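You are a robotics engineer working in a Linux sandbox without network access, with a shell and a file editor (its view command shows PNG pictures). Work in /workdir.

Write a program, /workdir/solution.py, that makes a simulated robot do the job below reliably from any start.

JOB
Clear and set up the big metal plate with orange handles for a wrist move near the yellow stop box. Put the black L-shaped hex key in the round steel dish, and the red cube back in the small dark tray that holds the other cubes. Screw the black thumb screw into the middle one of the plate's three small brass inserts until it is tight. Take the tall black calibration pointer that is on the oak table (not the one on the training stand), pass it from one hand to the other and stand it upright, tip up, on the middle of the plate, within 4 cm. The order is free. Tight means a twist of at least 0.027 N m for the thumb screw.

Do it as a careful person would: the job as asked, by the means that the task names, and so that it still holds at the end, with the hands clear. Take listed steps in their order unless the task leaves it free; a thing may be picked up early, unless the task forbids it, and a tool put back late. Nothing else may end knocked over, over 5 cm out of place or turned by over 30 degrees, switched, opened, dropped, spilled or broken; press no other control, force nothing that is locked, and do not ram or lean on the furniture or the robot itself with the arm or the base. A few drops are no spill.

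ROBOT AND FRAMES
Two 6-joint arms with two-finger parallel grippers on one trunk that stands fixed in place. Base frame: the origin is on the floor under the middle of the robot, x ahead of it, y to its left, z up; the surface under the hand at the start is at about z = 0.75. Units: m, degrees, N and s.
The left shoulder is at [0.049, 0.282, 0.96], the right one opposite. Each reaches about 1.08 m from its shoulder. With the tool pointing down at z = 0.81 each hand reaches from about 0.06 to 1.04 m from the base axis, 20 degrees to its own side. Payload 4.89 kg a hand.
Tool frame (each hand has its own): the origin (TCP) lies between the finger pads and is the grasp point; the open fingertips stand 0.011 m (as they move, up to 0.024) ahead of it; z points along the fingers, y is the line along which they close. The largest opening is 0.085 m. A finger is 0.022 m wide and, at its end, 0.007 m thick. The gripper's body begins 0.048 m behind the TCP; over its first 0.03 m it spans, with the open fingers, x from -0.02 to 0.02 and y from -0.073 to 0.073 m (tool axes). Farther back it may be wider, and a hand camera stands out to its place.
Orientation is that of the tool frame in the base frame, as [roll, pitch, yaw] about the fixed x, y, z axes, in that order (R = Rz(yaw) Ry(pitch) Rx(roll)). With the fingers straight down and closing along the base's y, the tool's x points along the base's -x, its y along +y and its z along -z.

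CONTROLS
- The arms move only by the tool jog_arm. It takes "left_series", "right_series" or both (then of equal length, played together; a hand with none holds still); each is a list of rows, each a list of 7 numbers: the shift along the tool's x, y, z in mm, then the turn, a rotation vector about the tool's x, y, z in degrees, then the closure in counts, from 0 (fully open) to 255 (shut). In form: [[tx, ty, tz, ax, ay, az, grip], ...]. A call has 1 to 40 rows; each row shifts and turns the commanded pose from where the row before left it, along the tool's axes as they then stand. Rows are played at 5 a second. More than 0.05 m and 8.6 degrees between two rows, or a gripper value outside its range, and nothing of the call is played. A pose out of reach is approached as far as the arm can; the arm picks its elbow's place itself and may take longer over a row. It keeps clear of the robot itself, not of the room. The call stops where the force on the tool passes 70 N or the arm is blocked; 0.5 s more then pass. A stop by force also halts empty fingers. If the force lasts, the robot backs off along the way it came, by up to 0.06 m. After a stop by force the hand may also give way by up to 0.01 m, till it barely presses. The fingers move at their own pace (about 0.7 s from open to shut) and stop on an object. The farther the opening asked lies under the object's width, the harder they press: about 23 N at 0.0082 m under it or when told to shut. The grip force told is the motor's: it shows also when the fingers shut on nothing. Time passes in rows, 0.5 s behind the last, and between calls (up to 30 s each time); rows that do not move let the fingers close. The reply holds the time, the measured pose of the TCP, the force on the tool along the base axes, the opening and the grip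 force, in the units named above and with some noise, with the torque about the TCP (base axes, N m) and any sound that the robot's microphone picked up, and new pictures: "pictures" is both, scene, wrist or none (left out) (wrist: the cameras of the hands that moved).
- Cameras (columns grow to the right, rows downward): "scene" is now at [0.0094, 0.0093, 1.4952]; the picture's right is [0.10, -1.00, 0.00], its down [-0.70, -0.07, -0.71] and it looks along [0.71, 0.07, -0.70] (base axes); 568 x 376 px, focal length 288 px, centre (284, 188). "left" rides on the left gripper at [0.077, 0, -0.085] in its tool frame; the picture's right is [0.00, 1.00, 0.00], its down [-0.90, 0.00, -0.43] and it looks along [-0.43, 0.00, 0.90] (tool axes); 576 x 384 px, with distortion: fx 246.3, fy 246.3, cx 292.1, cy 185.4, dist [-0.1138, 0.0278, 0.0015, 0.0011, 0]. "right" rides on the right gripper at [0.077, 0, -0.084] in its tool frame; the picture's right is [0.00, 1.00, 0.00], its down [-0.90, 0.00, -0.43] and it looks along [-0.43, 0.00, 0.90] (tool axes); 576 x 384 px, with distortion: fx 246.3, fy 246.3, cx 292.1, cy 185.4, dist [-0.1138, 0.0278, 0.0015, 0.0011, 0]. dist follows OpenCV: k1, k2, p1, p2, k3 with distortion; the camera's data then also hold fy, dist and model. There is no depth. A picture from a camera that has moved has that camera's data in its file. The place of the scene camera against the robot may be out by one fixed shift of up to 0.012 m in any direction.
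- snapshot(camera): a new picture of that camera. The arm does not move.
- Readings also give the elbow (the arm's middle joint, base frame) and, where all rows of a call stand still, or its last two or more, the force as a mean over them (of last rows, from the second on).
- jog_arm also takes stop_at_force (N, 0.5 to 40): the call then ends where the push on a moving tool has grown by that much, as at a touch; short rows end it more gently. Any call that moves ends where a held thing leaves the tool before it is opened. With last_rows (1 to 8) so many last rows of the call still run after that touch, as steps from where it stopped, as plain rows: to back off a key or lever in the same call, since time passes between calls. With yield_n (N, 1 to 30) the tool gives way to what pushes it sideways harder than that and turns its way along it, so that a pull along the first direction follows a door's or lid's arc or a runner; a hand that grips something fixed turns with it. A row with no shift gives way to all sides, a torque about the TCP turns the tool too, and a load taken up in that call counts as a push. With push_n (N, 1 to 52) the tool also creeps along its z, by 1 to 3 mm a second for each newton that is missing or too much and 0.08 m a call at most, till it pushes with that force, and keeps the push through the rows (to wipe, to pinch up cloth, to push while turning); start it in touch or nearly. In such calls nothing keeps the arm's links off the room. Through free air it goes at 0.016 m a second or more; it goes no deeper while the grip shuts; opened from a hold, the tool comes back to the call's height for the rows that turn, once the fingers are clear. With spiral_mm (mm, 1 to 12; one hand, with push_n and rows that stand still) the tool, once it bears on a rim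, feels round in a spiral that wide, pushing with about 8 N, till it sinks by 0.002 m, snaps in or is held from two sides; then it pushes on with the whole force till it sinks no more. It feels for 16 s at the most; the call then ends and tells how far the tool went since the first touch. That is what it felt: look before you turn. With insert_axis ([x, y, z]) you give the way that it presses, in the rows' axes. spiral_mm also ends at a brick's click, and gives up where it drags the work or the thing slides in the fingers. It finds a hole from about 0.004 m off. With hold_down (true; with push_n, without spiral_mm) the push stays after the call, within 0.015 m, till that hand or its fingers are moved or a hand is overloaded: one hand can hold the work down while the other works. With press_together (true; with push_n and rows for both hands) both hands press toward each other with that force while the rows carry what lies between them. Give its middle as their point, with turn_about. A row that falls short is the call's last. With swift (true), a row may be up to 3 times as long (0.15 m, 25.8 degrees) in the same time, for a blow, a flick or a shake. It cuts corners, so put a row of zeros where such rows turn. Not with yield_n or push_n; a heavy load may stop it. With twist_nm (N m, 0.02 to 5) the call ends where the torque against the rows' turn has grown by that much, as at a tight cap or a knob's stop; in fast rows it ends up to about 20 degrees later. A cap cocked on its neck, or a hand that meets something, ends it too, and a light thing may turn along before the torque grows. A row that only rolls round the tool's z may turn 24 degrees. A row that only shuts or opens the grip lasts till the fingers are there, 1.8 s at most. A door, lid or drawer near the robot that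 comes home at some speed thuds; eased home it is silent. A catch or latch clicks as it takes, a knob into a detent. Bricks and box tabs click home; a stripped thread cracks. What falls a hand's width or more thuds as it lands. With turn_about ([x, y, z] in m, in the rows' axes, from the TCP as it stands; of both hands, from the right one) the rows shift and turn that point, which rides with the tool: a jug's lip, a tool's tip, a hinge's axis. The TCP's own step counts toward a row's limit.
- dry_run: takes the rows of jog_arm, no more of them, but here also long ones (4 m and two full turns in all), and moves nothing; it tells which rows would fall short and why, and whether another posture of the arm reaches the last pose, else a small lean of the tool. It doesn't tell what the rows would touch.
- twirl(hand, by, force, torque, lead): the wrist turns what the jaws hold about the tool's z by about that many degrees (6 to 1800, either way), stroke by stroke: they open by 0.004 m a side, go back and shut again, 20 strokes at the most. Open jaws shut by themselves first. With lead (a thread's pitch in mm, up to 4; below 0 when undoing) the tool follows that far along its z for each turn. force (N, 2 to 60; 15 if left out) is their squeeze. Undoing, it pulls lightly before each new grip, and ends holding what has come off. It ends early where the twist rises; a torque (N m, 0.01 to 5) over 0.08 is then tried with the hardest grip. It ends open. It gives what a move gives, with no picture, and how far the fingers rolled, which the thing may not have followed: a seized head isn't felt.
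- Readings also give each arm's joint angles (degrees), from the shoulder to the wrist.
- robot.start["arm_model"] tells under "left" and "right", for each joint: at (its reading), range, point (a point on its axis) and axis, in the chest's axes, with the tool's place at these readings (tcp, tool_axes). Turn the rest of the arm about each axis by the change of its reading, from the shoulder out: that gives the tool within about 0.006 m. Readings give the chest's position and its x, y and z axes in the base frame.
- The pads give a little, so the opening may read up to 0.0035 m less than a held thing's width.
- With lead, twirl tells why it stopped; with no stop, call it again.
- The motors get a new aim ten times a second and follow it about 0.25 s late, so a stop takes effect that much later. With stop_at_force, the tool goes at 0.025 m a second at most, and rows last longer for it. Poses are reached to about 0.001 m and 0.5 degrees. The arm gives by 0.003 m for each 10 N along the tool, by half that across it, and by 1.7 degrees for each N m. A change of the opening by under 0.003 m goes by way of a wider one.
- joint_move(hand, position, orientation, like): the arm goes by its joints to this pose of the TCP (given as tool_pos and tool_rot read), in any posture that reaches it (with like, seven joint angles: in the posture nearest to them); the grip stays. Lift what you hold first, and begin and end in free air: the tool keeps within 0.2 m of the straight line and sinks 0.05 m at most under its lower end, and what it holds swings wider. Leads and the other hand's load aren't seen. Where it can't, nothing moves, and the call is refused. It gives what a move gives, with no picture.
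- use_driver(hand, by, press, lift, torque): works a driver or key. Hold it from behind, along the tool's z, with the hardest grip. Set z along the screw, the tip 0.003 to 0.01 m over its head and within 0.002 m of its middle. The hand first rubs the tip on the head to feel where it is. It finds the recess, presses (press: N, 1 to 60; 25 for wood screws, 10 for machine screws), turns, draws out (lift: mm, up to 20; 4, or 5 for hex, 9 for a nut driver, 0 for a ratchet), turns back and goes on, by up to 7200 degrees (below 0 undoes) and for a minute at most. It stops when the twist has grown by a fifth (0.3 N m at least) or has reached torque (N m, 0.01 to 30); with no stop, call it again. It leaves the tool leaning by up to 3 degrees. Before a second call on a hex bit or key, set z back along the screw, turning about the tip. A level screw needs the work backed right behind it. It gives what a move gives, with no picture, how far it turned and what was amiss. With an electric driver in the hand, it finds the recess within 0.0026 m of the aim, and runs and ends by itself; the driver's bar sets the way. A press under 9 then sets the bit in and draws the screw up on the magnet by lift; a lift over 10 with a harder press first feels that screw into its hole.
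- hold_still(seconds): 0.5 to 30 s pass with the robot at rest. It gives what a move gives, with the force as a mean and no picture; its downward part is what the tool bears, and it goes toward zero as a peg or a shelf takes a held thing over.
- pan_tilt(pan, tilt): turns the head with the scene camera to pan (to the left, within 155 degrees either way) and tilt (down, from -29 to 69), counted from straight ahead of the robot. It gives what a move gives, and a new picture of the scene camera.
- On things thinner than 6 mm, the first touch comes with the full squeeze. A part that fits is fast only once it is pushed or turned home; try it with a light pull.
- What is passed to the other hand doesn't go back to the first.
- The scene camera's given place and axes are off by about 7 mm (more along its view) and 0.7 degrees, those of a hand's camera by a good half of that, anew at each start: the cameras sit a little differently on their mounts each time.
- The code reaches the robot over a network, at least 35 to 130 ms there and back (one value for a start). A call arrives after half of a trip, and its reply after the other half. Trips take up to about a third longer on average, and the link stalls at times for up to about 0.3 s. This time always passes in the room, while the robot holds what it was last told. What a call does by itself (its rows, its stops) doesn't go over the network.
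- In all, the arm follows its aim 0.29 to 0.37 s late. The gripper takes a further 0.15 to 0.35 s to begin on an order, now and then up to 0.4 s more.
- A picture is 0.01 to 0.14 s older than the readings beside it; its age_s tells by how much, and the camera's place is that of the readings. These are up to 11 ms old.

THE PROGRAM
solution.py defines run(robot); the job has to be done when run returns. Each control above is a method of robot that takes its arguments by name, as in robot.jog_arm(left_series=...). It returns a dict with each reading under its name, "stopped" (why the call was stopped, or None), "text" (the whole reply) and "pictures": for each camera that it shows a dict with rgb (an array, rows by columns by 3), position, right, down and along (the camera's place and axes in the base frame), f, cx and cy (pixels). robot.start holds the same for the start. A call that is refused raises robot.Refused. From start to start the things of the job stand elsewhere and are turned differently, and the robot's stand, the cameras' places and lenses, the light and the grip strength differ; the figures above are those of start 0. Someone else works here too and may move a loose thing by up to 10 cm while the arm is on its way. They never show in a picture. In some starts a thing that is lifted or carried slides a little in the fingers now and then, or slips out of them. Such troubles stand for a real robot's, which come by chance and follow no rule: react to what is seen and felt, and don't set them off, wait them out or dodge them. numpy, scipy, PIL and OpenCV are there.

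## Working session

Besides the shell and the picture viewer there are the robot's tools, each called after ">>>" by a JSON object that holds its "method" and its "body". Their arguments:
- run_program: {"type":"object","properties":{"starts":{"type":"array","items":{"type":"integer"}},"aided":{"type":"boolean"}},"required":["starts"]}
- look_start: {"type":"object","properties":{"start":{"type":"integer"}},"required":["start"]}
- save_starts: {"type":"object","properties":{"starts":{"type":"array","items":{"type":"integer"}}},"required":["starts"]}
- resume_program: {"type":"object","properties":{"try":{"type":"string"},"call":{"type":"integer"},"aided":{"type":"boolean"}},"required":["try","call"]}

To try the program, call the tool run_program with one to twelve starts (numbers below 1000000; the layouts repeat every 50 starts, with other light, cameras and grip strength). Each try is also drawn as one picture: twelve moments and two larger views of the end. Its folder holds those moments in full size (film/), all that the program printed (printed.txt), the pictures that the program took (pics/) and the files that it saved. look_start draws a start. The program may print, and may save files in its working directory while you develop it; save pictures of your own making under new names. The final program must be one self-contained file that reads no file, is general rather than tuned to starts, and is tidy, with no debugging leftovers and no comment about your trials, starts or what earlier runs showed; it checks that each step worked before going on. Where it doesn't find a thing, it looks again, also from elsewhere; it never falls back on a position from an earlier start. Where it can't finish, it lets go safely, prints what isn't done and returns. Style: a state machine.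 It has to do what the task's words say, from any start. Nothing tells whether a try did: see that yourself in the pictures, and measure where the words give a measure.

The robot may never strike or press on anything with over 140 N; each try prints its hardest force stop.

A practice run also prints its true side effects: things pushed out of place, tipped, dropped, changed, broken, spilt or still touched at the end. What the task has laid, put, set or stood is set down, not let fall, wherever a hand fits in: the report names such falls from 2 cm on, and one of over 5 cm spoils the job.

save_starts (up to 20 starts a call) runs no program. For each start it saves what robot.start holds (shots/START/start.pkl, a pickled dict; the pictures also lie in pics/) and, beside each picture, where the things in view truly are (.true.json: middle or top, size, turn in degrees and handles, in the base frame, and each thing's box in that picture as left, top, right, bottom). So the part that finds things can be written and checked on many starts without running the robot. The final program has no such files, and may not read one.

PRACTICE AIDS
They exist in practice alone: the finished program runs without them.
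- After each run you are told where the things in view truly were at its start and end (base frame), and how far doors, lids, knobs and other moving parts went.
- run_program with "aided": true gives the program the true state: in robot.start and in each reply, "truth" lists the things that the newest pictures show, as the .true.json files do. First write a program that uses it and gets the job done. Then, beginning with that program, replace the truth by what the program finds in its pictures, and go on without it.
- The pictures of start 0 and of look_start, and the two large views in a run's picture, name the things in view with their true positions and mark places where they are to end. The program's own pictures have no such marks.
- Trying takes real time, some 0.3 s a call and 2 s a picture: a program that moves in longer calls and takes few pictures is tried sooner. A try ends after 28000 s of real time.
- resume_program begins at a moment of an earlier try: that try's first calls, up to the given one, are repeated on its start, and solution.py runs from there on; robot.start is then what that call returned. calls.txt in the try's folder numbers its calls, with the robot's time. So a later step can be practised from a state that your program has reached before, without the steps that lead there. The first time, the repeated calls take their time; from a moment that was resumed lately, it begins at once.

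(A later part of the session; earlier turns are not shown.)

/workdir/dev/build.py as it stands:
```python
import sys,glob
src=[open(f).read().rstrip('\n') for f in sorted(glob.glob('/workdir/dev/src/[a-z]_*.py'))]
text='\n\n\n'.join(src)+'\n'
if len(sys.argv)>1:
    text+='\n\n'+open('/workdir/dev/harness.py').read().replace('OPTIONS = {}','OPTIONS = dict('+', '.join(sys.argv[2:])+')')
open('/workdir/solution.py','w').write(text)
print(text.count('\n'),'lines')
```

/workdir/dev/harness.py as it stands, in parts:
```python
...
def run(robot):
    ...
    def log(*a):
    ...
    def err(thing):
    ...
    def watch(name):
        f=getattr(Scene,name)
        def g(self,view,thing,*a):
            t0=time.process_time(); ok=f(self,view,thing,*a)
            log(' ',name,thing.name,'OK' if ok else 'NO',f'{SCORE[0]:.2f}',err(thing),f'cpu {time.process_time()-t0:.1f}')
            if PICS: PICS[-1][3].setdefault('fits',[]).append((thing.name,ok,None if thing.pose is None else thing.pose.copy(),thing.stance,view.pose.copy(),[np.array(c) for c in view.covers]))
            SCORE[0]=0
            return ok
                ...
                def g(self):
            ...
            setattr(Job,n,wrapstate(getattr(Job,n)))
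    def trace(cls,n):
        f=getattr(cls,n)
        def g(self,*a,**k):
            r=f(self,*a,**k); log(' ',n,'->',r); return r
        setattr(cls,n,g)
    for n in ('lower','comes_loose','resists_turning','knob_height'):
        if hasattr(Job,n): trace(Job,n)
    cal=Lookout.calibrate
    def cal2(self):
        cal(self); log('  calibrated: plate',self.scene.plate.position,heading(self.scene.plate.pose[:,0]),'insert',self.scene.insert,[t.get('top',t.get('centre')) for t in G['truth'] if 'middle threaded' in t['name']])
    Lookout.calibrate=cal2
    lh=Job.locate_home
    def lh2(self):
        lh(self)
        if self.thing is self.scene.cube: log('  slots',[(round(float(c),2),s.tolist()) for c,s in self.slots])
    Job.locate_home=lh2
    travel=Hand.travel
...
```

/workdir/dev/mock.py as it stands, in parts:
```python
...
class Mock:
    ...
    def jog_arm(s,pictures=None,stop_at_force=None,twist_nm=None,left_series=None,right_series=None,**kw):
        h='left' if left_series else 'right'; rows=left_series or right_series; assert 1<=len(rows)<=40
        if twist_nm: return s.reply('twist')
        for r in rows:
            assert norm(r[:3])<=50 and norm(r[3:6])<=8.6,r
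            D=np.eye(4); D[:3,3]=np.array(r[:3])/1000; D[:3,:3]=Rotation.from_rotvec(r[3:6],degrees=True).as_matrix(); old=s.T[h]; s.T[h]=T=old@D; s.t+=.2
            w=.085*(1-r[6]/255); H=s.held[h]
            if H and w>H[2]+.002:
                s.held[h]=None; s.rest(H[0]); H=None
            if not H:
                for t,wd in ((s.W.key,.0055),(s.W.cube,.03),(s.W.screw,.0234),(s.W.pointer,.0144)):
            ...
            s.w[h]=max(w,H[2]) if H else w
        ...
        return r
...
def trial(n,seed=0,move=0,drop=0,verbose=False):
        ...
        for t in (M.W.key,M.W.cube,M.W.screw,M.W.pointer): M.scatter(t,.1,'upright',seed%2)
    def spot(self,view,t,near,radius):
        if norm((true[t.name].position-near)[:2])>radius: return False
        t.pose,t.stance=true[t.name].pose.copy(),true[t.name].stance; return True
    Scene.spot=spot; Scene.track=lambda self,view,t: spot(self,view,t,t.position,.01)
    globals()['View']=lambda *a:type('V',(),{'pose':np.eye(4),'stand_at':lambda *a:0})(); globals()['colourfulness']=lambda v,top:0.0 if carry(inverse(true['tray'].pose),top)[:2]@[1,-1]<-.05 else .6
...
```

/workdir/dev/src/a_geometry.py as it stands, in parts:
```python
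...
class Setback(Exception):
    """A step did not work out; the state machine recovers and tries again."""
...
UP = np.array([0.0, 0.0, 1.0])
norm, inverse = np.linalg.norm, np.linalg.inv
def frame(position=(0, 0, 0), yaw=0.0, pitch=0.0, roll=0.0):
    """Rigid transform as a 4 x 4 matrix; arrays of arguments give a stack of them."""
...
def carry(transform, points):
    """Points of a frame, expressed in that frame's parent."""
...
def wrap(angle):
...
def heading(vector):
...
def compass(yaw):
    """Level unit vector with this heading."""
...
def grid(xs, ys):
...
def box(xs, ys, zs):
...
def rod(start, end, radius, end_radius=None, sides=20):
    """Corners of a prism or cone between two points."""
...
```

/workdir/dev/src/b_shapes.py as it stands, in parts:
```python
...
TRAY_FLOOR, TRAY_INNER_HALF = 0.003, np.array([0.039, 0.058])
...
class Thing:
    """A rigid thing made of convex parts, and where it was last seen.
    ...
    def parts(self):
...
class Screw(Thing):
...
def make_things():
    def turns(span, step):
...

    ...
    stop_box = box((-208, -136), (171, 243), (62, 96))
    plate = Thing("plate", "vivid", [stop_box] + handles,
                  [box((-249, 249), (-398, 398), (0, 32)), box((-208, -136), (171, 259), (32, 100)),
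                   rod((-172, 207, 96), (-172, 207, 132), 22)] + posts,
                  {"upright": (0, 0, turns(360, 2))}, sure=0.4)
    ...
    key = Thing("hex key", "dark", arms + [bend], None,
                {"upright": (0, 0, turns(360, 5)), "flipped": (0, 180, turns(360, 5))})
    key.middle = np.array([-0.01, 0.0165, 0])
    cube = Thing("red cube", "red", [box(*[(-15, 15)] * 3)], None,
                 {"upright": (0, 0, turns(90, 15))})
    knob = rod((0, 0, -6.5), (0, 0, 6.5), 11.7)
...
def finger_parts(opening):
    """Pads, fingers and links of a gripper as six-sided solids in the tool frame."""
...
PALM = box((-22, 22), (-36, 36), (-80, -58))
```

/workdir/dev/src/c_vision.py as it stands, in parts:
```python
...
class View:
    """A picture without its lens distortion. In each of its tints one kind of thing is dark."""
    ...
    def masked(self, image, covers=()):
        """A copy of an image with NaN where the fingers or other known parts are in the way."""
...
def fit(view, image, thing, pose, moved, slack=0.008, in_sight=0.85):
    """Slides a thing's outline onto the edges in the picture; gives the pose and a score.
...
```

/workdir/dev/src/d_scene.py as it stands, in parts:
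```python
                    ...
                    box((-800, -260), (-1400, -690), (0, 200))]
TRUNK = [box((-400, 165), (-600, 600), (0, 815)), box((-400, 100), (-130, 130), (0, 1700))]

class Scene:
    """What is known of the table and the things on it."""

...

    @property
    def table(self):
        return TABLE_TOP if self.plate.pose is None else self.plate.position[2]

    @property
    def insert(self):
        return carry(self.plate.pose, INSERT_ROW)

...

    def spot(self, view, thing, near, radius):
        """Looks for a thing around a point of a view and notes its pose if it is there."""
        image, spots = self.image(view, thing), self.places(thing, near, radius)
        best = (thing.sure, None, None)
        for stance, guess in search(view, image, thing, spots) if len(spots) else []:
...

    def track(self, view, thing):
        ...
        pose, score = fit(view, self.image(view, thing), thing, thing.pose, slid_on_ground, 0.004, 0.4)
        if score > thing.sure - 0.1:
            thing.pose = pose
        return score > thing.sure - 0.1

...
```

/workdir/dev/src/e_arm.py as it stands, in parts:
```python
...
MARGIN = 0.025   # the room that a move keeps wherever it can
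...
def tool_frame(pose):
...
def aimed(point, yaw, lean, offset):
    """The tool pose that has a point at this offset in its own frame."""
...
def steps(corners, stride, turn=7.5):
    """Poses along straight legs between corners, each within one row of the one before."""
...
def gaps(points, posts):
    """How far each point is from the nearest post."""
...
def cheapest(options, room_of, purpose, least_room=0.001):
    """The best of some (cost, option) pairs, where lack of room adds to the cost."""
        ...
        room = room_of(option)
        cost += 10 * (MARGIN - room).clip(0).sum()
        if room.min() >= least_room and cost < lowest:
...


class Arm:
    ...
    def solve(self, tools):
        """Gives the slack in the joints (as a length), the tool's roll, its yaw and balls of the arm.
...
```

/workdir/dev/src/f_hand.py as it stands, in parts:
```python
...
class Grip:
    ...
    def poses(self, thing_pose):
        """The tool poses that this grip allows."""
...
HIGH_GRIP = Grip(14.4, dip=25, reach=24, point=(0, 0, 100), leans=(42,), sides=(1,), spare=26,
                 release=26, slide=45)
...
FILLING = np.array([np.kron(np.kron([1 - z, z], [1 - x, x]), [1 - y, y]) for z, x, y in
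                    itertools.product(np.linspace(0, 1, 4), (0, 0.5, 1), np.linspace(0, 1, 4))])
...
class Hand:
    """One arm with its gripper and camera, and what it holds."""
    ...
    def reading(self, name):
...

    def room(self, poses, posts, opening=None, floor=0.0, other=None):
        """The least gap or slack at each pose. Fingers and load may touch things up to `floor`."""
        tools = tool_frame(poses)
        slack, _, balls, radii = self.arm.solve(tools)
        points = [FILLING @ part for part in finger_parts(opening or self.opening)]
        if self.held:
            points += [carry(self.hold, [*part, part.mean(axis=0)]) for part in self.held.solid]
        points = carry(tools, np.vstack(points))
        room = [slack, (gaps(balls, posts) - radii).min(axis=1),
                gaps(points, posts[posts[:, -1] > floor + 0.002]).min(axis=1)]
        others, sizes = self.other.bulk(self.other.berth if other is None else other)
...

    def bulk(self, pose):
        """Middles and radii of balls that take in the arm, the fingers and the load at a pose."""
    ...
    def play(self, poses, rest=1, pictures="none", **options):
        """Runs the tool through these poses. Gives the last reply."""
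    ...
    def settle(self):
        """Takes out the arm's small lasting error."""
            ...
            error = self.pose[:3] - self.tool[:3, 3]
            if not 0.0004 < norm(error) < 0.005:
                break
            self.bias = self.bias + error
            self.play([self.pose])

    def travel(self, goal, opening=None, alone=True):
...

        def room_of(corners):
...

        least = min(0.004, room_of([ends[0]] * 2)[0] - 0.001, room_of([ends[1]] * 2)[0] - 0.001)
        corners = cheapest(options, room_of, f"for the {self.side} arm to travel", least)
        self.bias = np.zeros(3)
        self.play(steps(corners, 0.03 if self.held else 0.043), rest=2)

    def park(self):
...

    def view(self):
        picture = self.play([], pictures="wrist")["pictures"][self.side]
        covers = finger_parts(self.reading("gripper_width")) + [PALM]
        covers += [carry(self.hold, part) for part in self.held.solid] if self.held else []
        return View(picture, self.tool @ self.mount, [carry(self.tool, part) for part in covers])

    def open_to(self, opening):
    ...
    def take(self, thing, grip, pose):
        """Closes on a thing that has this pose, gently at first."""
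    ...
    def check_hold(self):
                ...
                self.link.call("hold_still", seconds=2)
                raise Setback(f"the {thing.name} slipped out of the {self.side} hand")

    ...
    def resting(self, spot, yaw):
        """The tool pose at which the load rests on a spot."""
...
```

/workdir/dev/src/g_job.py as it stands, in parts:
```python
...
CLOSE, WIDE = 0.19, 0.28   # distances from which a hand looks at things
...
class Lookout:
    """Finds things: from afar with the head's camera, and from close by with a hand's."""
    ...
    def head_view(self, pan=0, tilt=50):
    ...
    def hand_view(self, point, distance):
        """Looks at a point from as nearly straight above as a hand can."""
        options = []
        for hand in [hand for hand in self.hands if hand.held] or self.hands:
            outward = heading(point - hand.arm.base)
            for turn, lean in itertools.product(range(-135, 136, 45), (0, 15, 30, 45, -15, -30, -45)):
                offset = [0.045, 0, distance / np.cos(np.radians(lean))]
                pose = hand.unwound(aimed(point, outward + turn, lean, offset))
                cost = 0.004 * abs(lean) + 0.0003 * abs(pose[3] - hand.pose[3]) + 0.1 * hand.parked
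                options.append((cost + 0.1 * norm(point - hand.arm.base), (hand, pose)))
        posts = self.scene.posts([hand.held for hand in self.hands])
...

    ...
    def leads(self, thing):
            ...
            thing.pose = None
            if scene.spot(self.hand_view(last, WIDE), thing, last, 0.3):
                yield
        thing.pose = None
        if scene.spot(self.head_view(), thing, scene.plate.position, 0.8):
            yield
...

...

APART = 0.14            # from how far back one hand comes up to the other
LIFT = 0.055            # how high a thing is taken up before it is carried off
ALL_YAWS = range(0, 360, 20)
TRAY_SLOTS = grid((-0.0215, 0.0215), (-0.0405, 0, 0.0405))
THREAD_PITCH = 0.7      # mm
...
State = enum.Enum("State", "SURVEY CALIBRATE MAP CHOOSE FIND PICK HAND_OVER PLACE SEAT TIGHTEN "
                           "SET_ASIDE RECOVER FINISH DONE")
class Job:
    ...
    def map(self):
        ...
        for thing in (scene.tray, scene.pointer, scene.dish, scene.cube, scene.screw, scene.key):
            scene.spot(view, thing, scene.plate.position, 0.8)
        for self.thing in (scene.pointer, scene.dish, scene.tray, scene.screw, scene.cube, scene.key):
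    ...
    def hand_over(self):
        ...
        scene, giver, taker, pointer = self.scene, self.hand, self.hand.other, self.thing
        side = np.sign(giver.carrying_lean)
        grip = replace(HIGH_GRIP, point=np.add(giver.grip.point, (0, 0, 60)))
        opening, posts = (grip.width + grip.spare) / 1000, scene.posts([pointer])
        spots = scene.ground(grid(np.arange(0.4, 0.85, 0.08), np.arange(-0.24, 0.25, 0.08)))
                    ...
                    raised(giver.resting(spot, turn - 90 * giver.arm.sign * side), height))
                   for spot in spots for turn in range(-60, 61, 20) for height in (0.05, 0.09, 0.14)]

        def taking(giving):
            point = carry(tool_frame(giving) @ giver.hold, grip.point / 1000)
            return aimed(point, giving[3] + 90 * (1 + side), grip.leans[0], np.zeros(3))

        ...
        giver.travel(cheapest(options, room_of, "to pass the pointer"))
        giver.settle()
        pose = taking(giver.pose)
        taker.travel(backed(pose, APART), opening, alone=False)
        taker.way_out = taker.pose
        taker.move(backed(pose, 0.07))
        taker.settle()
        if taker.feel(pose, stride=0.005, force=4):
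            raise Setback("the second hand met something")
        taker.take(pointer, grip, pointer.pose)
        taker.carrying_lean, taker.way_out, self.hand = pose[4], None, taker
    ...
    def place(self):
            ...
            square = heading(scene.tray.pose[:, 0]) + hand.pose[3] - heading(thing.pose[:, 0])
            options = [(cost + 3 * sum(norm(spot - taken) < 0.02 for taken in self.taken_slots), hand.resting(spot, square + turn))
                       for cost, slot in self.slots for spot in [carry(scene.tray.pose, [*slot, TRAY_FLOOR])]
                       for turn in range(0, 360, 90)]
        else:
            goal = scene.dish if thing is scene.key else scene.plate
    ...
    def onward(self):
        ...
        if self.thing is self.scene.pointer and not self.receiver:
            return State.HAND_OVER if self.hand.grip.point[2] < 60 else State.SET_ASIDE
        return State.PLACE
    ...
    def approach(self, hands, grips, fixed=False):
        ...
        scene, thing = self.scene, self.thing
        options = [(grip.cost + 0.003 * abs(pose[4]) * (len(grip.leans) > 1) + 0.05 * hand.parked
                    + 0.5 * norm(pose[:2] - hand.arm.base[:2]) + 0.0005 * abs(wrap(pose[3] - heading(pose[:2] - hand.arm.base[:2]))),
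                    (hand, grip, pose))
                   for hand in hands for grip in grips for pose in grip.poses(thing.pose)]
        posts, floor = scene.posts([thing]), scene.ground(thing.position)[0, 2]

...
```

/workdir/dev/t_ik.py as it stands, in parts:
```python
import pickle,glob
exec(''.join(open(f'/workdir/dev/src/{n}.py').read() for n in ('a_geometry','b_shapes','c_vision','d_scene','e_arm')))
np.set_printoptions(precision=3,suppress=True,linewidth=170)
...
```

View /workdir/dev/m.png

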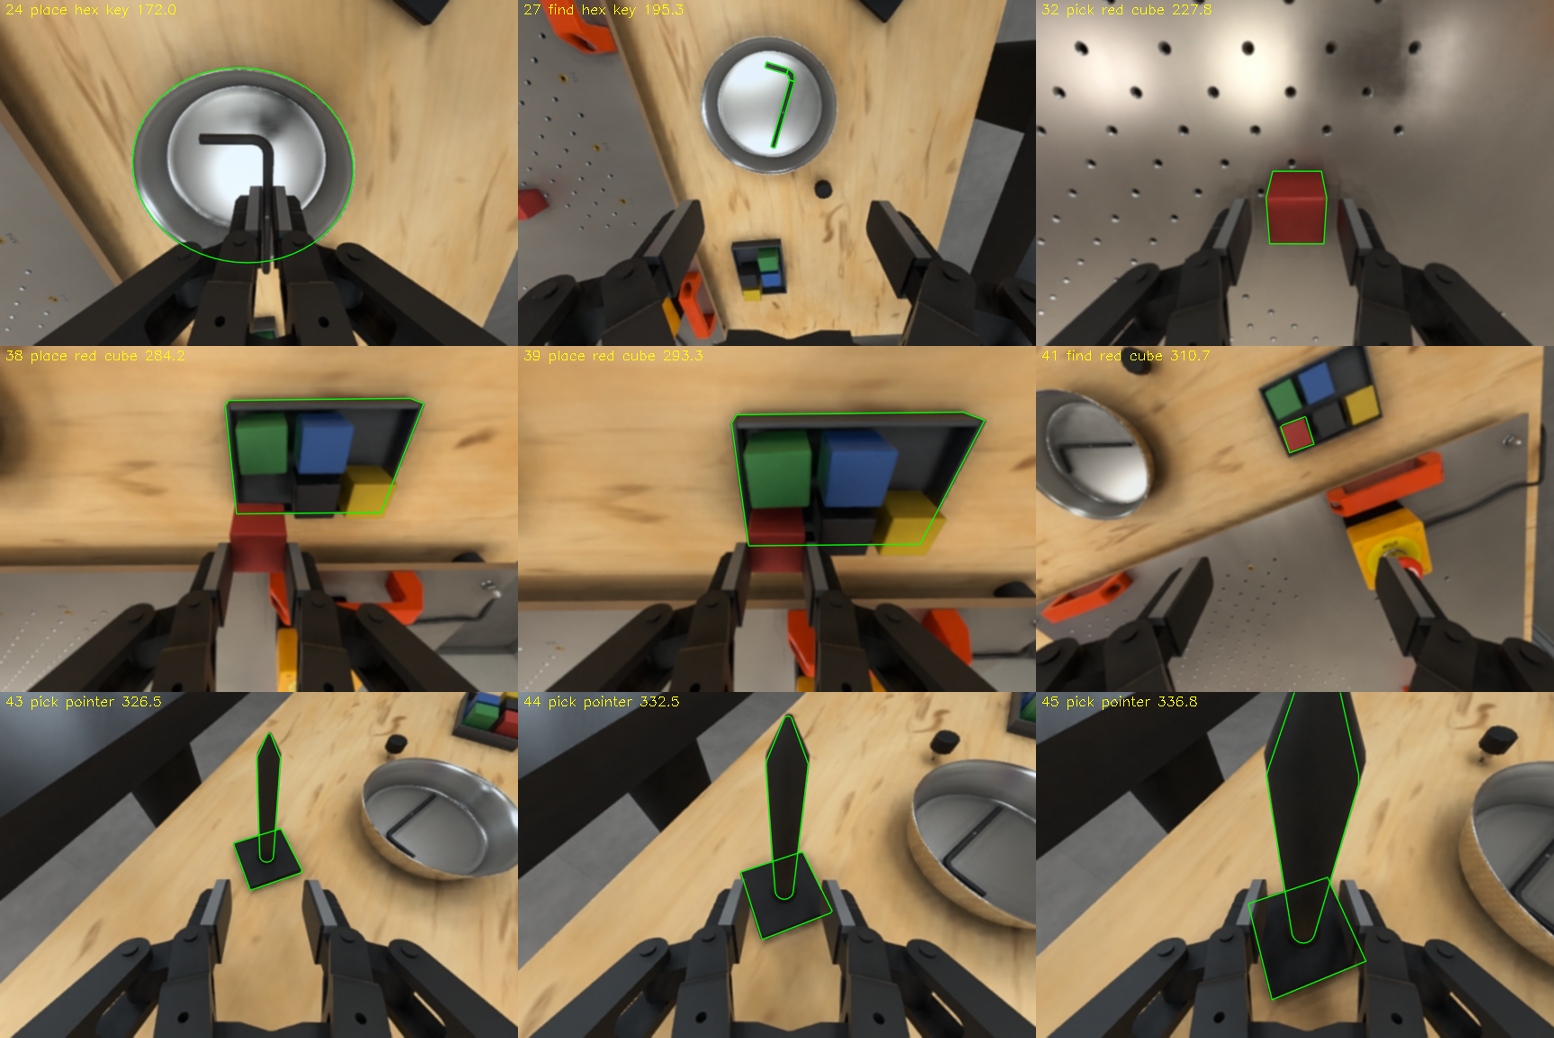

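```bash
cd /workdir; cat > dev/ed.py <<'EOF'
def ed(f,*pairs):
    p=f'/workdir/dev/src/{f}.py'; s=open(p).read()
    for a,b in zip(pairs[::2],pairs[1::2]):
        assert s.count(a)==1,(f,s.count(a),a)
        s=s.replace(a,b)
    open(p,'w').write(s)
EOF
cd dev; python3 - <<'EOF'
from ed import ed
ed('b_shapes',
'''    plate = Thing("plate", "vivid", [stop_box] + handles,
''','''    cord = box((-205, -140), (259, 440), (32, 42))
    plate = Thing("plate", "vivid", [stop_box] + handles,
''',
'rod((-172, 207, 96), (-172, 207, 132), 22)] + posts,','rod((-172, 207, 96), (-172, 207, 132), 22), cord] + posts,',
'"flipped": (0, 180, turns(360, 5))})','"flipped": (0, 180, turns(360, 5))}, sure=0.72)',
'''                 {"upright": (0, 0, turns(90, 15))})''','''                 {"upright": (0, 0, turns(90, 15))}, sure=0.52)''')
ed('d_scene',
'''    def spot(self, view, thing, near, radius):
        """Looks for a thing around a point of a view and notes its pose if it is there."""
''','''    def spot(self, view, thing, near, radius, afar=False):
        """Looks for a thing around a point of a view and notes its pose if it is there.

        From afar a poor likeness will do, as it is checked from close by afterwards.
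        """
''',
'best = (thing.sure, None, None)','best = (FAINT if afar else thing.sure, None, None)',
'''        if score > thing.sure - 0.1:
            thing.pose = pose
        return score > thing.sure - 0.1''','''        if score > FAINT:
            thing.pose = pose
        return score > FAINT''',
'''TRUNK = [''','''FAINT = 0.42   # the least score of a fit that is worth following
TRUNK = [''')
ed('f_hand',
'''    def room(self, poses, posts, opening=None, floor=0.0, other=None):
        """The least gap or slack at each pose. Fingers and load may touch things up to `floor`."""
        tools = tool_frame(poses)
        slack, _, balls, radii = self.arm.solve(tools)
        points = [FILLING @ part for part in finger_parts(opening or self.opening)]
        if self.held:
            points += [carry(self.hold, [*part, part.mean(axis=0)]) for part in self.held.solid]
        points = carry(tools, np.vstack(points))
''','''    def room(self, poses, posts, opening=None, floor=None, other=None):
        """The least gap or slack at each pose, with the other hand parked or at the pose `other`.

        Fingers and load may touch things up to a `floor`. Without one, the load needs room to slide.
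        """
        tools = tool_frame(poses)
        slack, _, balls, radii = self.arm.solve(tools)
        points = carry(tools, np.vstack([FILLING @ part for part in finger_parts(opening or self.opening)]))
        if self.held:
            load = np.vstack([[*part, part.mean(axis=0)] for part in self.held.solid])
            sag = 0 if floor else self.grip.slide / 1000
            points = np.concatenate([points, carry(tools @ self.hold, load) - sag * UP], axis=1)
''',
'posts[posts[:, -1] > floor + 0.002]','posts[posts[:, -1] > (floor or 0) + 0.002]',
'''            if not 0.0004 < norm(error) < 0.005:
                break
            self.bias = self.bias + error''','''            if not 0.0008 < norm(error) < 0.004:
                break
            self.bias = self.bias + 0.7 * error''',
'''    def view(self):
        picture = self.play([], pictures="wrist")["pictures"][self.side]
        covers = finger_parts(self.reading("gripper_width")) + [PALM]
        covers += [carry(self.hold, part) for part in self.held.solid] if self.held else []
        return View(picture, self.tool @ self.mount, [carry(self.tool, part) for part in covers])
''','''    def view(self, of_load=False):
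        picture = self.play([], pictures="wrist")["pictures"][self.side]
        covers = [carry(self.tool, part) for part in finger_parts(self.reading("gripper_width")) + [PALM]]
        covers += self.held.parts() if self.held and not of_load else []
        return View(picture, self.tool @ self.mount, covers)

    def inspect(self):
        """Sees how the load has slid and tilted between the fingers, and notes that."""
        view, tool, thing = self.view(of_load=True), self.tool, self.held

        def slid(pose, change):
            return tool @ frame([change[0], 0, change[1]], pitch=change[2]) @ inverse(tool) @ pose

        image = view.masked(view.tints[thing.tint])
        fits = [fit(view, image, thing, frame(-sag / 1000 * UP) @ thing.pose, slid, 0.004, 0.3)
                for sag in np.arange(0, self.grip.slide, 5)]
        pose, score = max(fits, key=lambda pair: pair[1])
        if score > thing.sure:
            thing.pose, self.hold = pose, inverse(tool) @ pose
''')
ed('g_job',
'scene.spot(self.hand_view(last, WIDE), thing, last, 0.3)','scene.spot(self.hand_view(last, WIDE), thing, last, 0.3, afar=True)',
'scene.spot(self.head_view(), thing, scene.plate.position, 0.8)','scene.spot(self.head_view(), thing, scene.plate.position, 0.8, afar=True)',
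'            scene.spot(view, thing, scene.plate.position, 0.8)','            scene.spot(view, thing, scene.plate.position, 0.8, afar=True)',
'''        side = np.sign(giver.carrying_lean)
        grip = replace(HIGH_GRIP, point=np.add(giver.grip.point, (0, 0, 60)))
        opening, posts = (grip.width + grip.spare) / 1000, scene.posts([pointer])''','''        side = np.sign(giver.carrying_lean)
        opening, posts = (HIGH_GRIP.width + HIGH_GRIP.spare) / 1000, scene.posts([pointer])''',
'for height in (0.05, 0.09, 0.14)]','for height in (0.07, 0.11, 0.15)]',
'''            point = carry(tool_frame(giving) @ giver.hold, grip.point / 1000)
            return aimed(point, giving[3] + 90 * (1 + side), grip.leans[0], np.zeros(3))''',
'''            point = carry(tool_frame(giving) @ giver.hold, (giver.held_at[2] + HANDS_APART) * UP)
            return aimed(point, giving[3] + 90 * (1 + side), HIGH_GRIP.leans[0], np.zeros(3))''',
'''        giver.settle()
        pose = taking(giver.pose)
''','''        giver.settle()
        giver.inspect()
        if giver.held_at[2] > HIGHEST_GIVING:
            return State.SET_ASIDE
        pose = taking(giver.pose)
''',
'taker.take(pointer, grip, pointer.pose)','taker.take(pointer, HIGH_GRIP, pointer.pose)',
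'''APART = 0.14 ''','''HANDS_APART = 0.06      # along the pointer, while both hands hold it
HIGHEST_GIVING = 0.054  # a hand that holds it higher up leaves too little for the other
APART = 0.14 ''',
'self.hand.grip.point[2] < 60','self.hand.held_at[2] < HIGHEST_GIVING',
'''            options = [(cost + 3 * sum(norm(spot - taken) < 0.02 for taken in self.taken_slots), hand.resting(spot, square + turn))
                       for cost, slot in self.slots for spot in [carry(scene.tray.pose, [*slot, TRAY_FLOOR])]
                       for turn in range(0, 360, 90)]
''','''            options = []
            for (cost, slot), turn in itertools.product(self.slots, range(0, 360, 90)):
                closing = np.abs(compass(square + turn + 90) @ scene.tray.pose[:3, :2])
                outward = np.sign(slot) * (0.003 * closing - 0.0015)   # leaves room for the inner finger
                spot = carry(scene.tray.pose, [*(slot + outward), TRAY_FLOOR])
                cost += 3 * sum(norm(spot - taken) < 0.02 for taken in self.taken_slots)
                options.append((cost, hand.resting(spot, square + turn)))
''',
'TRAY_SLOTS = grid((-0.0215, 0.0215), (-0.0405, 0, 0.0405))','TRAY_SLOTS = grid((-0.019, 0.019), (-0.038, 0, 0.038))',
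'''        options = [(grip.cost + 0.003 * abs(pose[4]) * (len(grip.leans) > 1) + 0.05 * hand.parked
                    + 0.5 * norm(pose[:2] - hand.arm.base[:2]) + 0.0005 * abs(wrap(pose[3] - heading(pose[:2] - hand.arm.base[:2]))),
                    (hand, grip, pose))
                   for hand in hands for grip in grips for pose in grip.poses(thing.pose)]
''','''        options, places = [], np.array([thing.position, self.homes.get(thing, thing).position])
        for hand, grip in itertools.product(hands, grips):
            reaches = (places - hand.arm.base)[:, :2]
            cost = grip.cost + 0.05 * hand.parked + norm(reaches, axis=1).max() ** 3
            options += [(cost + 0.003 * abs(pose[4]) * (len(grip.leans) > 1)
                         + 0.0005 * abs(wrap(pose[3] - heading(reaches[0]))), (hand, grip, pose))
                        for pose in grip.poses(thing.pose)]
''')
ed('f_hand','''    @property
    def parked(self):''','''    @property
    def held_at(self):
        """Where the TCP is in the frame of the load."""
        return inverse(self.hold)[:3, 3]

    @property
    def parked(self):''')
s=open('mock.py').read()
s=s.replace("def spot(self,view,t,near,radius):","def spot(self,view,t,near,radius,afar=False):").replace("    Scene.spot=spot;","    Hand.inspect=lambda self:None; Scene.spot=spot;")
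open('mock.py','w').write(s)
s=open('harness.py').read()
s=s.replace("def g(self,view,thing,*a):","def g(self,view,thing,*a,**k):").replace("ok=f(self,view,thing,*a)","ok=f(self,view,thing,*a,**k)")
s=s.replace("    cal=Lookout.calibrate\n","""    insp=Hand.inspect
    def insp2(self):
        SCORE[0]=0; insp(self); t=self.held; log('  inspect',t.name,f'{SCORE[0]:.2f}','held_at',self.held_at,'axis',t.pose[:3,2],err(t))
        PICS[-1][3].setdefault('fits',[]).append((t.name,True,t.pose.copy(),t.stance,self.tool@self.mount,[carry(self.tool,p) for p in finger_parts(self.reading('gripper_width'))+[PALM]])); SCORE[0]=0
    Hand.inspect=insp2
    cal=Lookout.calibrate
""")
open('harness.py','w').write(s)
EOF
grep -n "cost += 3" -B4 -A3 src/g_job.py; (timeout 500 python3 mock.py 20 30 1 0 > o1.txt 2>&1 &  timeout 500 python3 mock.py 30 40 1 0 > o2.txt 2>&1; wait); cut -c1-420 o1.txt o2.txt
```

```text
267-            for (cost, slot), turn in itertools.product(self.slots, range(0, 360, 90)):
268-                closing = np.abs(compass(square + turn + 90) @ scene.tray.pose[:3, :2])
269-                outward = np.sign(slot) * (0.003 * closing - 0.0015)   # leaves room for the inner finger
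270-                spot = carry(scene.tray.pose, [*(slot + outward), TRAY_FLOOR])
271:                cost += 3 * sum(norm(spot - taken) < 0.02 for taken in self.taken_slots)
272-                options.append((cost, hand.resting(spot, square + turn)))
273-        else:
274-            goal = scene.dish if thing is scene.key else scene.plate
0 20 t=602 calls=199 pics=42 cpu=15 r:x key 90/0 | >80/0 | l: cube 0/0 | >0/-0 | r:inter -60/-55 | l:inter -90/42 | >-90/-55 | >-80/42 | l:screw -60/0 | >-60/0 | l:screw -45/0 | All done.
1 21 t=610 calls=201 pics=42 cpu=16 r:x key 76/-12 | >60/-12 | l: cube -7/0 | >-0/-0 | l:inter 22/-55 | r:inter 70/42 | >70/-55 | >80/42 | l:screw -35/0 | >-40/-0 | l:screw -45/0 | All done.
2 22 t=638 calls=224 pics=47 cpu=17 r:x key -0/25* | >180/25 | r:x key 90/12 | >80/12 | l: cube 0/12 | >0/12 | r:inter 50/-55 | l:inter -70/42 | >-70/-55 | >-60/42 | l:screw -40/0 | >-40/0 | l:screw -45/0 | All done.
3 23 t=606 calls=201 pics=42 cpu=19 r:x key 46/-12 | >60/-12 | l: cube -53/0 | >-90/0 | l:inter 26/-55 | r:inter 90/42 | >90/-55 | >80/42 | l:screw -42/0 | >-40/-0 | l:screw -45/0 | All done.
4 24 t=595 calls=199 pics=42 cpu=13 cal left 4 | r:x key 90/0 | >-60/0 | l: cube 0/0 | >0/0 | r:inter -110/-55 | l:inter -70/42 | >-70/-55 | >-60/42 | l:screw -80/15 | >-100/15 | r:screw 45/0 | All done.
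5 25 t=641 calls=222 pics=47 cpu=14 r:x key -12/25* | >-0/25 | r:x key 90/12 | >80/12 | l: cube -20/24 | >0/24 | l:inter -30/-55 | r:inter 90/42 | >90/-55 | >40/42 | l:screw -56/15 | >-60/15 | l:screw -45/0 | All done.
6 26 t=188 calls=87 pics=23 cpu=82 r:x key 90/12 | >80/12 | r: cube -0/0 | >90/-0 | FIND: no room for the right arm to travel | FIND: no room for the right arm to travel | FIND: no room for the right arm to travel | FIND: no room for the right arm to travel | FIND: no room for the right arm to travel | FIND: no room for the right arm to travel | FIND: no room for the right arm to travel | FIND: no room for the right 
7 27 t=186 calls=88 pics=23 cpu=100 r:x key 44/0 | >60/-0 | r: cube 14/12 | >180/12 | FIND: no room for the right arm to travel | FIND: no room for the right arm to travel | FIND: no room for the right arm to travel | FIND: no room for the right arm to travel | FIND: no room for the right arm to travel | FIND: no room for the right arm to travel | FIND: no room for the right arm to travel | FIND: no room for the righ
8 28 t=612 calls=200 pics=42 cpu=15 r:x key 90/0* | >60/0 | l: cube 0/12 | >0/12 | r:inter -110/-55 | l:inter -110/42 | >-110/-55 | >-100/42 | l:screw -40/0 | >-40/-0 | l:screw -45/0 | All done.
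9 29 t=614 calls=201 pics=42 cpu=12 r:x key 7/0 | >-0/0 | l: cube 7/12 | >-0/12 | r:inter -68/-55 | l:inter -70/42 | >-70/-55 | >-60/42 | l:screw -52/0 | >-60/-0 | l:screw -45/0 | All done.
10 30 t=606 calls=201 pics=42 cpu=14 r:x key 90/0 | >80/0 | l: cube 0/0 | >0/-0 | l:inter -0/-55 | r:inter 70/42 | >70/-55 | >60/42 | l:screw -40/0 | >-40/-0 | l:screw -45/0 | All done.
11 31 t=608 calls=200 pics=42 cpu=17 r:x key 62/12 | >60/12 | l: cube -76/0 | >-90/-0 | r:inter 4/-55 | l:inter -70/42 | >-70/-55 | >-80/42 | l:screw -48/0 | >-40/0 | r:screw 45/0 | All done.
12 32 t=606 calls=199 pics=42 cpu=14 r:x key 90/0 | >80/0 | l: cube -0/0 | >-0/-0 | r:inter 10/-55 | l:inter -70/42 | >-70/-55 | >-60/42 | l:screw -40/0 | >-40/0 | l:screw -45/0 | All done.
13 33 t=599 calls=201 pics=42 cpu=17 r:x key -33/-0 | >-40/0 | l: cube -51/0 | >-90/0 | l:inter 18/-55 | r:inter 70/42 | >70/-55 | >80/42 | l:screw -47/0 | >-40/-0 | l:screw -45/0 | All done.
14 34 t=611 calls=201 pics=42 cpu=16 r:x key 90/0 | >80/0 | l: cube 0/0 | >-0/0 | l:inter 60/-55 | r:inter 70/42 | >70/-55 | >80/42 | l:screw -40/15 | >-40/15 | l:screw -45/0 | All done.
15 35 t=609 calls=200 pics=42 cpu=17 r:x key -23/-0 | >0/0 | l: cube 0/24 | >0/24 | r:inter -10/-55 | l:inter -70/42 | >-70/-55 | >-80/42 | l:screw 12/-15 | >40/-15 | r:screw 45/0 | All done.
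16 36 t=583 calls=196 pics=42 cpu=10 r:x key 90/0 | >80/0 | l: cube 0/0 | >0/-0 | l:inter 40/-55 | r:inter 70/42 | >70/-55 | >60/42 | r:screw 60/15 | >60/15 | r:screw 45/0 | All done.
17 37 t=596 calls=201 pics=42 cpu=15 r:x key 25/-12 | >20/-12 | l: cube -18/0 | >-0/0 | l:inter 82/-55 | r:inter 70/42 | >70/-55 | >60/42 | l:screw -34/0 | >-40/-0 | l:screw -45/0 | All done.
18 38 t=606 calls=199 pics=42 cpu=15 r:x key 90/25 | >80/25 | l: cube 0/12 | >0/12 | l:inter 20/-55 | r:inter 90/42 | >90/-55 | >60/42 | l:screw -40/0 | >-40/0 | l:screw -45/0 | All done.
19 39 t=611 calls=201 pics=42 cpu=13 r:x key 49/0 | >60/-0 | l: cube 15/12 | >0/12 | r:inter 67/-55 | l:inter -90/42 | >-90/-55 | >-60/42 | l:screw -41/0 | >-40/0 | l:screw -45/0 | All done.
```

```bash
cd /workdir/dev; cat > t1.py <<'EOF'
from mock import *
import mock,builtins
ch=cheapest
def c2(options,room_of,purpose,least=0.001):
    try: return ch(options,room_of,purpose,least)
    except Setback:
        if 'travel' not in purpose: raise
        P=builtins.print
        R=sorted([(room_of(o).min(),c,o) for c,o in options],key=lambda x:-x[0]); P('least',least)
        H=sys._getframe(1).f_locals['self']
        for r,c,o in R[:1]:
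            P(r,c,np.array(o)); poses=steps(o,0.03); P((room_of(o)*1000).round())
            slack,_,balls,radii=H.arm.solve(tool_frame(poses)); P('slack',(slack*1000).round())
            posts=H.scene.posts([H.held]); g=gaps(balls,posts)-radii; P('balls',(g.min(1)*1000).round(),g.argmin(1))
            o_,s_=H.other.bulk(H.other.pose); d=(cdist(balls.reshape(-1,3),o_)-s_).min(1).reshape(len(poses),-1)-radii; P('other',(d.min(1)*1000).round(),d.argmin(1),H.other.pose)
        P([(t.name,t.position) for t in H.scene.things])
        sys.exit()
mock.cheapest=c2
n=int(sys.argv[1]); trial(n%20,n,1,float(sys.argv[2]))
EOF
python3 t1.py 26 0 2>&1 | cut -c1-250
```

```text
least 0.001693531513214109
-0.005988123416900637 0.21 [[ 0.632  0.221  0.904 90.     0.   ]
 [ 0.619  0.163  1.115 90.     0.   ]
 [ 0.405 -0.465  1.115  0.     0.   ]
 [ 0.38  -0.52   1.1    0.     0.   ]]
[ 2. -1. -3. -5. -6. -6. -5. -3. -1. 13. 14.  6. 22. 37. 50. 62. 72. 81. 88. 94. 95. 95. 94. 92. 87. 79. 69. 58. 46. 34. 23. 15.  8.  3.]
slack [ 87.  83.  77.  69.  58.  45.  30.  13.  70. 109. 109. 110. 110. 111. 112. 113. 114. 114. 114. 114. 114. 114. 114. 114. 114. 114. 114. 114. 114. 114. 114. 113. 108.
 105.]
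balls [ 2. -1. -3. -5. -6. -6. -5. -3. -1. 13. 14.  6. 22. 37. 50. 62. 72. 81. 88. 94. 95. 95. 94. 92. 87. 79. 69. 58. 46. 34. 23. 15.  8.  3.] [7 7 7 7 7 7 7 7 7 7 8 8 8 8 8 8 8 8 8 8 6 6 6 6 8 8 8 8 8 8 8 8 8 8]
other [255. 258. 260. 263. 265. 267. 269. 271. 276. 281. 289. 298. 307. 316. 325. 334. 342. 349. 354. 359. 361. 362. 361. 358. 353. 345. 335. 324. 311. 299. 287. 279. 271.
 265.] [8 8 8 8 8 8 8 8 8 8 8 8 8 8 8 8 8 8 8 8 8 8 8 8 8 8 8 8 8 8 8 8 8 8] [ 0.38  0.52  1.1  -0.    0.  ]
[('plate', array([ 0.957, -0.01 ,  0.75 ])), ('dish', array([ 0.403, -0.347,  0.75 ])), ('tray', array([0.612, 0.185, 0.75 ])), ('hex key', array([ 0.385, -0.354,  0.767])), ('red cube', array([0.632, 0.221, 0.768])), ('thumb screw', array([0.536, 0.
6 26 t=188 calls=87 pics=23 cpu=10 r:x key 90/12 | >80/12 | r: cube -0/0 | >90/-0
```

```bash
cd /workdir/dev; python3 - <<'EOF'
from ed import ed
ed('d_scene','box((-400, 100), (-130, 130), (0, 1700))','box((-400, 70), (-80, 80), (0, 1700))')
ed('e_arm','cost += 10 * (MARGIN - room).clip(0).sum()','cost += 10 * (MARGIN - room).clip(0).sum() + 200 * (0.003 - room).clip(0).sum()')
ed('f_hand','''        least = min(0.004, room_of([ends[0]] * 2)[0] - 0.001, room_of([ends[1]] * 2)[0] - 0.001)
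        corners = cheapest(options, room_of, f"for the {self.side} arm to travel", least)
        self.bias = np.zeros(3)
        self.play(steps(corners, 0.03 if self.held else 0.043), rest=2)
''','''        corners = cheapest(options, room_of, f"for the {self.side} arm to travel", -np.inf)
        self.bias = np.zeros(3)
        poses = steps(corners, 0.03 if self.held else 0.043)
        if room_of(corners).min() > 0:
            self.play(poses, rest=2)
        elif self.play(poses, rest=2, stop_at_force=4)["stopped"]:
            raise Setback(f"the {self.side} hand met something on a tight way")
''')
s=open('mock.py').read()
s=s.replace("        if twist_nm: return","        if stop_at_force==4 and len(rows)>6 and max(norm(r[:3]) for r in rows)>15: s.log.append('TIGHT')\n        if twist_nm: return")
open('mock.py','w').write(s)
EOF
(timeout 550 python3 mock.py 26 28 1 0 > o1.txt 2>&1;  timeout 450 python3 mock.py 40 48 1 0.02 >> o1.txt 2>&1 ) &  timeout 550 python3 mock.py 50 58 1 0.02 > o2.txt 2>&1; wait; cut -c1-900 o1.txt o2.txt | sed 's/slipped out of the//g'; cd ..; python3 dev/build.py dev notwirl=1
```

```text
6 26 t=599 calls=198 pics=42 cpu=4 r:x key 90/12 | >80/12 | r: cube -0/0 | >-0/0 | l:inter -50/-55 | r:inter 70/42 | >70/-55 | >60/42 | l:screw 20/0 | >20/0 | r:screw 45/0 | All done.
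7 27 t=599 calls=196 pics=42 cpu=4 r:x key 44/0 | >60/0 | r: cube 14/12 | >90/12 | r:inter 15/-55 | l:inter -70/42 | >-70/-55 | >-60/42 | l:screw -34/0 | >-40/0 | r:screw 45/0 | All done.
0 40 t=594 calls=197 pics=42 cpu=5 r:x key 90/-12 | >80/-12 | l: cube -0/24 | >0/24 | r:inter 20/-55 | l:inter -90/42 | >-90/-55 | >-80/42 | l:screw -40/0 | >-40/0 | l:screw -45/0 | All done.
1 41 t=588 calls=195 pics=42 cpu=6 r:x key 45/0 | >60/0 | r: cube 36/12 | >90/12 | r:inter 110/-55 | l:inter -90/42 | >-90/-55 | >-80/42 | l:screw -58/0 | >-60/0 | l:screw -45/0 | All done.
2 42 t=602 calls=202 pics=47 cpu=6 r:x key 90/0 | >80/0 | r: cube -0/12 | >90/12 | r:inter 40/-55 | l:inter -70/42 | >-70/-55 | drop pointer lying [ 0.463 -0.139  0.779] | PLACE: the pointer  left hand | PICK: no room to take the pointer | PICK: no room to take the pointer | l:screw -40/0 | >-40/0 | l:screw -45/0 | PICK: no room to take the pointer | PICK: no room to take the pointer | PICK: no room to take the pointer | PICK: no room to take the pointer | Not done: pointer
3 43 t=678 calls=258 pics=60 cpu=7 r:x key 7/12 | drop hex key upright [ 0.968 -0.165  0.785] | PLACE: the hex key  right hand | r:x key 13/12 | >20/12 | r: cube -9/0 | drop red cube upright [0.598 0.074 0.765] | PLACE: the red cube  right hand | l: cube 40/0 | drop red cube upright [0.562 0.045 0.765] | PLACE: the red cube  left hand | l: cube -66/0 | >-90/0 | r:inter 51/-55 | l:inter -70/42 | >-70/-55 | >-80/42 | l:screw -29/0 | >-20/0 | l:screw -45/0 | All done.
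4 44 t=616 calls=215 pics=47 cpu=5 r:x key 90/0 | drop hex key flipped [ 0.732 -0.204  0.785] | PLACE: the hex key  right hand | r:x key 31/0 | >0/0 | r: cube 0/12 | >90/12 | r:inter 20/-55 | l:inter -90/42 | >-90/-55 | >-80/42 | l:screw -40/0 | >-40/-0 | r:screw 45/0 | All done.
5 45 t=642 calls=236 pics=53 cpu=5 r:x key 95/0 | >120/0 | l: cube 11/0 | drop red cube upright [0.641 0.182 0.765] | PLACE: the red cube  left hand | l: cube -105/0 | >-90/-0 | l:inter 62/-55 | r:inter 90/42 | >90/-55 | >40/42 | l:screw -53/0 | drop thumb screw upright [0.551 0.017 0.772] | SEAT: the thumb screw  left hand | l:screw -40/0 | >-40/0 | l:screw -45/0 | All done.
6 46 t=720 calls=290 pics=67 cpu=6 r:x key -0/25* | drop hex key upright [ 0.617 -0.036  0.753] | SET_ASIDE: the hex key  right hand | r:x key 0/0 | >0/0 | r: cube -0/12 | >90/12 | r:inter 50/-55 | l:inter -70/42 | >-70/-55 | drop pointer upright [ 0.971 -0.085  0.782] | PLACE: the pointer  left hand | l:inter -40/42 | drop pointer upright [ 0.928 -0.108  0.782] | PICK: the pointer  left hand | l:inter -33/42 | >-40/42 | l:screw -60/0 | drop thumb screw head down [0.6   0.009 0.756] | SEAT: the thumb screw  left hand | l:screw -90/-45 | >-45/45 | r:screw 35/0 | >40/0 | r:screw 45/0 | All done.
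7 47 t=628 calls=218 pics=48 cpu=4 r:x key -13/-0 | >0/0 | r: cube 25/12 | drop red cube upright [0.788 0.053 0.797] | PLACE: the red cube  right hand | l: cube 9/0 | >0/-0 | r:inter 55/-55 | l:inter -90/42 | >-90/-55 | >-80/42 | l:screw -55/0 | >-60/0 | r:screw 45/0 | All done.
10 50 t=744 calls=287 pics=68 cpu=8 r:x key 90/0 | drop hex key flipped [ 0.704 -0.153  0.785] | PLACE: the hex key  right hand | r:x key -2/-12* | >-0/-12 | r:x key 90/0 | drop hex key flipped [ 0.598 -0.013  0.753] | PLACE: the hex key  right hand | l: cube -0/12 | >-0/12 | l:inter 60/-55 | r:inter 90/42 | >90/-55 | drop pointer lying [0.401 0.106 0.779] | PLACE: the pointer  right hand | PICK: no room to take the pointer | PICK: no room to take the pointer | l:screw -60/-15 | >-60/-15 | l:screw -45/0 | l:x key -54/12 | drop hex key flipped [ 0.448 -0.039  0.753] | PLACE: the hex key  left hand | r:x key 44/0 | >60/0 | PICK: no room to take the pointer | PICK: no room to take the pointer | PICK: no room to take the pointer | PICK: no room to take the pointer | Not done: pointer
11 51 t=584 calls=196 pics=42 cpu=5 r:x key 92/0* | >120/0 | r: cube -12/0 | >-90/-0 | r:inter 75/-55 | l:inter -70/42 | >-70/-55 | >-60/42 | l:screw -48/0 | >-40/0 | l:screw -45/0 | All done.
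12 52 t=623 calls=216 pics=47 cpu=6 r:x key 90/0 | >80/0 | l: cube 0/24 | >0/24 | l:inter 120/-55 | r:inter 70/42 | >70/-55 | drop pointer lying [0.844 0.01  0.811] | PLACE: the pointer  right hand | r:inter 139/-45 | >40/55 | l:screw -40/0 | >-40/0 | l:screw -45/0 | All done.
13 53 t=607 calls=213 pics=46 cpu=5 r:x key -61/-0 | >-60/-0 | l: cube -30/12 | >-0/12 | l:inter -34/-55 | r:inter 70/42 | >70/-55 | >60/42 | l:screw -32/0 | drop thumb screw upright [0.446 0.21  0.772] | SEAT: the thumb screw  left hand | l:screw -35/0 | >-20/0 | l:screw 0/0 | All done.
14 54 t=630 calls=232 pics=52 cpu=5 r:x key 90/0 | >80/0 | l: cube 0/0 | >-0/-0 | l:inter -40/-55 | drop pointer upright [0.478 0.001 0.75 ] | PICK: the pointer  left hand | l:inter 1/-55 | r:inter 70/42 | >70/-55 | >60/42 | l:screw -40/0 | drop thumb screw upright [0.58  0.142 0.772] | SEAT: the thumb screw  left hand | l:screw -20/0 | >-20/0 | l:screw 0/0 | All done.
15 55 t=626 calls=214 pics=47 cpu=6 r:x key 79/0 | >80/0 | r: cube 1/0 | >90/-0 | r:inter 47/-55 | l:inter -90/42 | >-90/-55 | drop pointer lying [ 0.774 -0.062  0.811] | PLACE: the pointer  left hand | l:inter 124/-45 | >40/56 | l:screw -36/0 | >-40/0 | r:screw 45/0 | All done.
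16 56 t=391 calls=207 pics=56 cpu=6 r:x key -0/25* | >0/25 | r:x key 90/0 | >80/0 | r: cube -0/12 | >90/12 | l:inter -40/-55 | r:inter 70/42 | >70/-55 | drop pointer upright [0.433 0.106 0.75 ] | PLACE: the pointer  right hand | r:inter 57/42 | >40/42 | l:screw -40/0 | drop thumb screw lying [0.677 0.074 0.762] | SEAT: the thumb screw  left hand | PICK: no room to take the thumb screw | PICK: no room to take the thumb screw | PICK: no room to take the thumb screw | PICK: no room to take the thumb screw | PICK: no room to take the thumb screw | PICK: no room to take the thumb screw | Not done: thumb screw
17 57 t=578 calls=196 pics=42 cpu=3 r:x key -57/0 | >-60/-0 | l: cube -34/0 | >-0/0 | l:inter -86/-55 | r:inter 90/42 | >90/-55 | >80/42 | r:screw 45/0 | >40/0 | r:screw 45/0 | All done.
1614 lines
```

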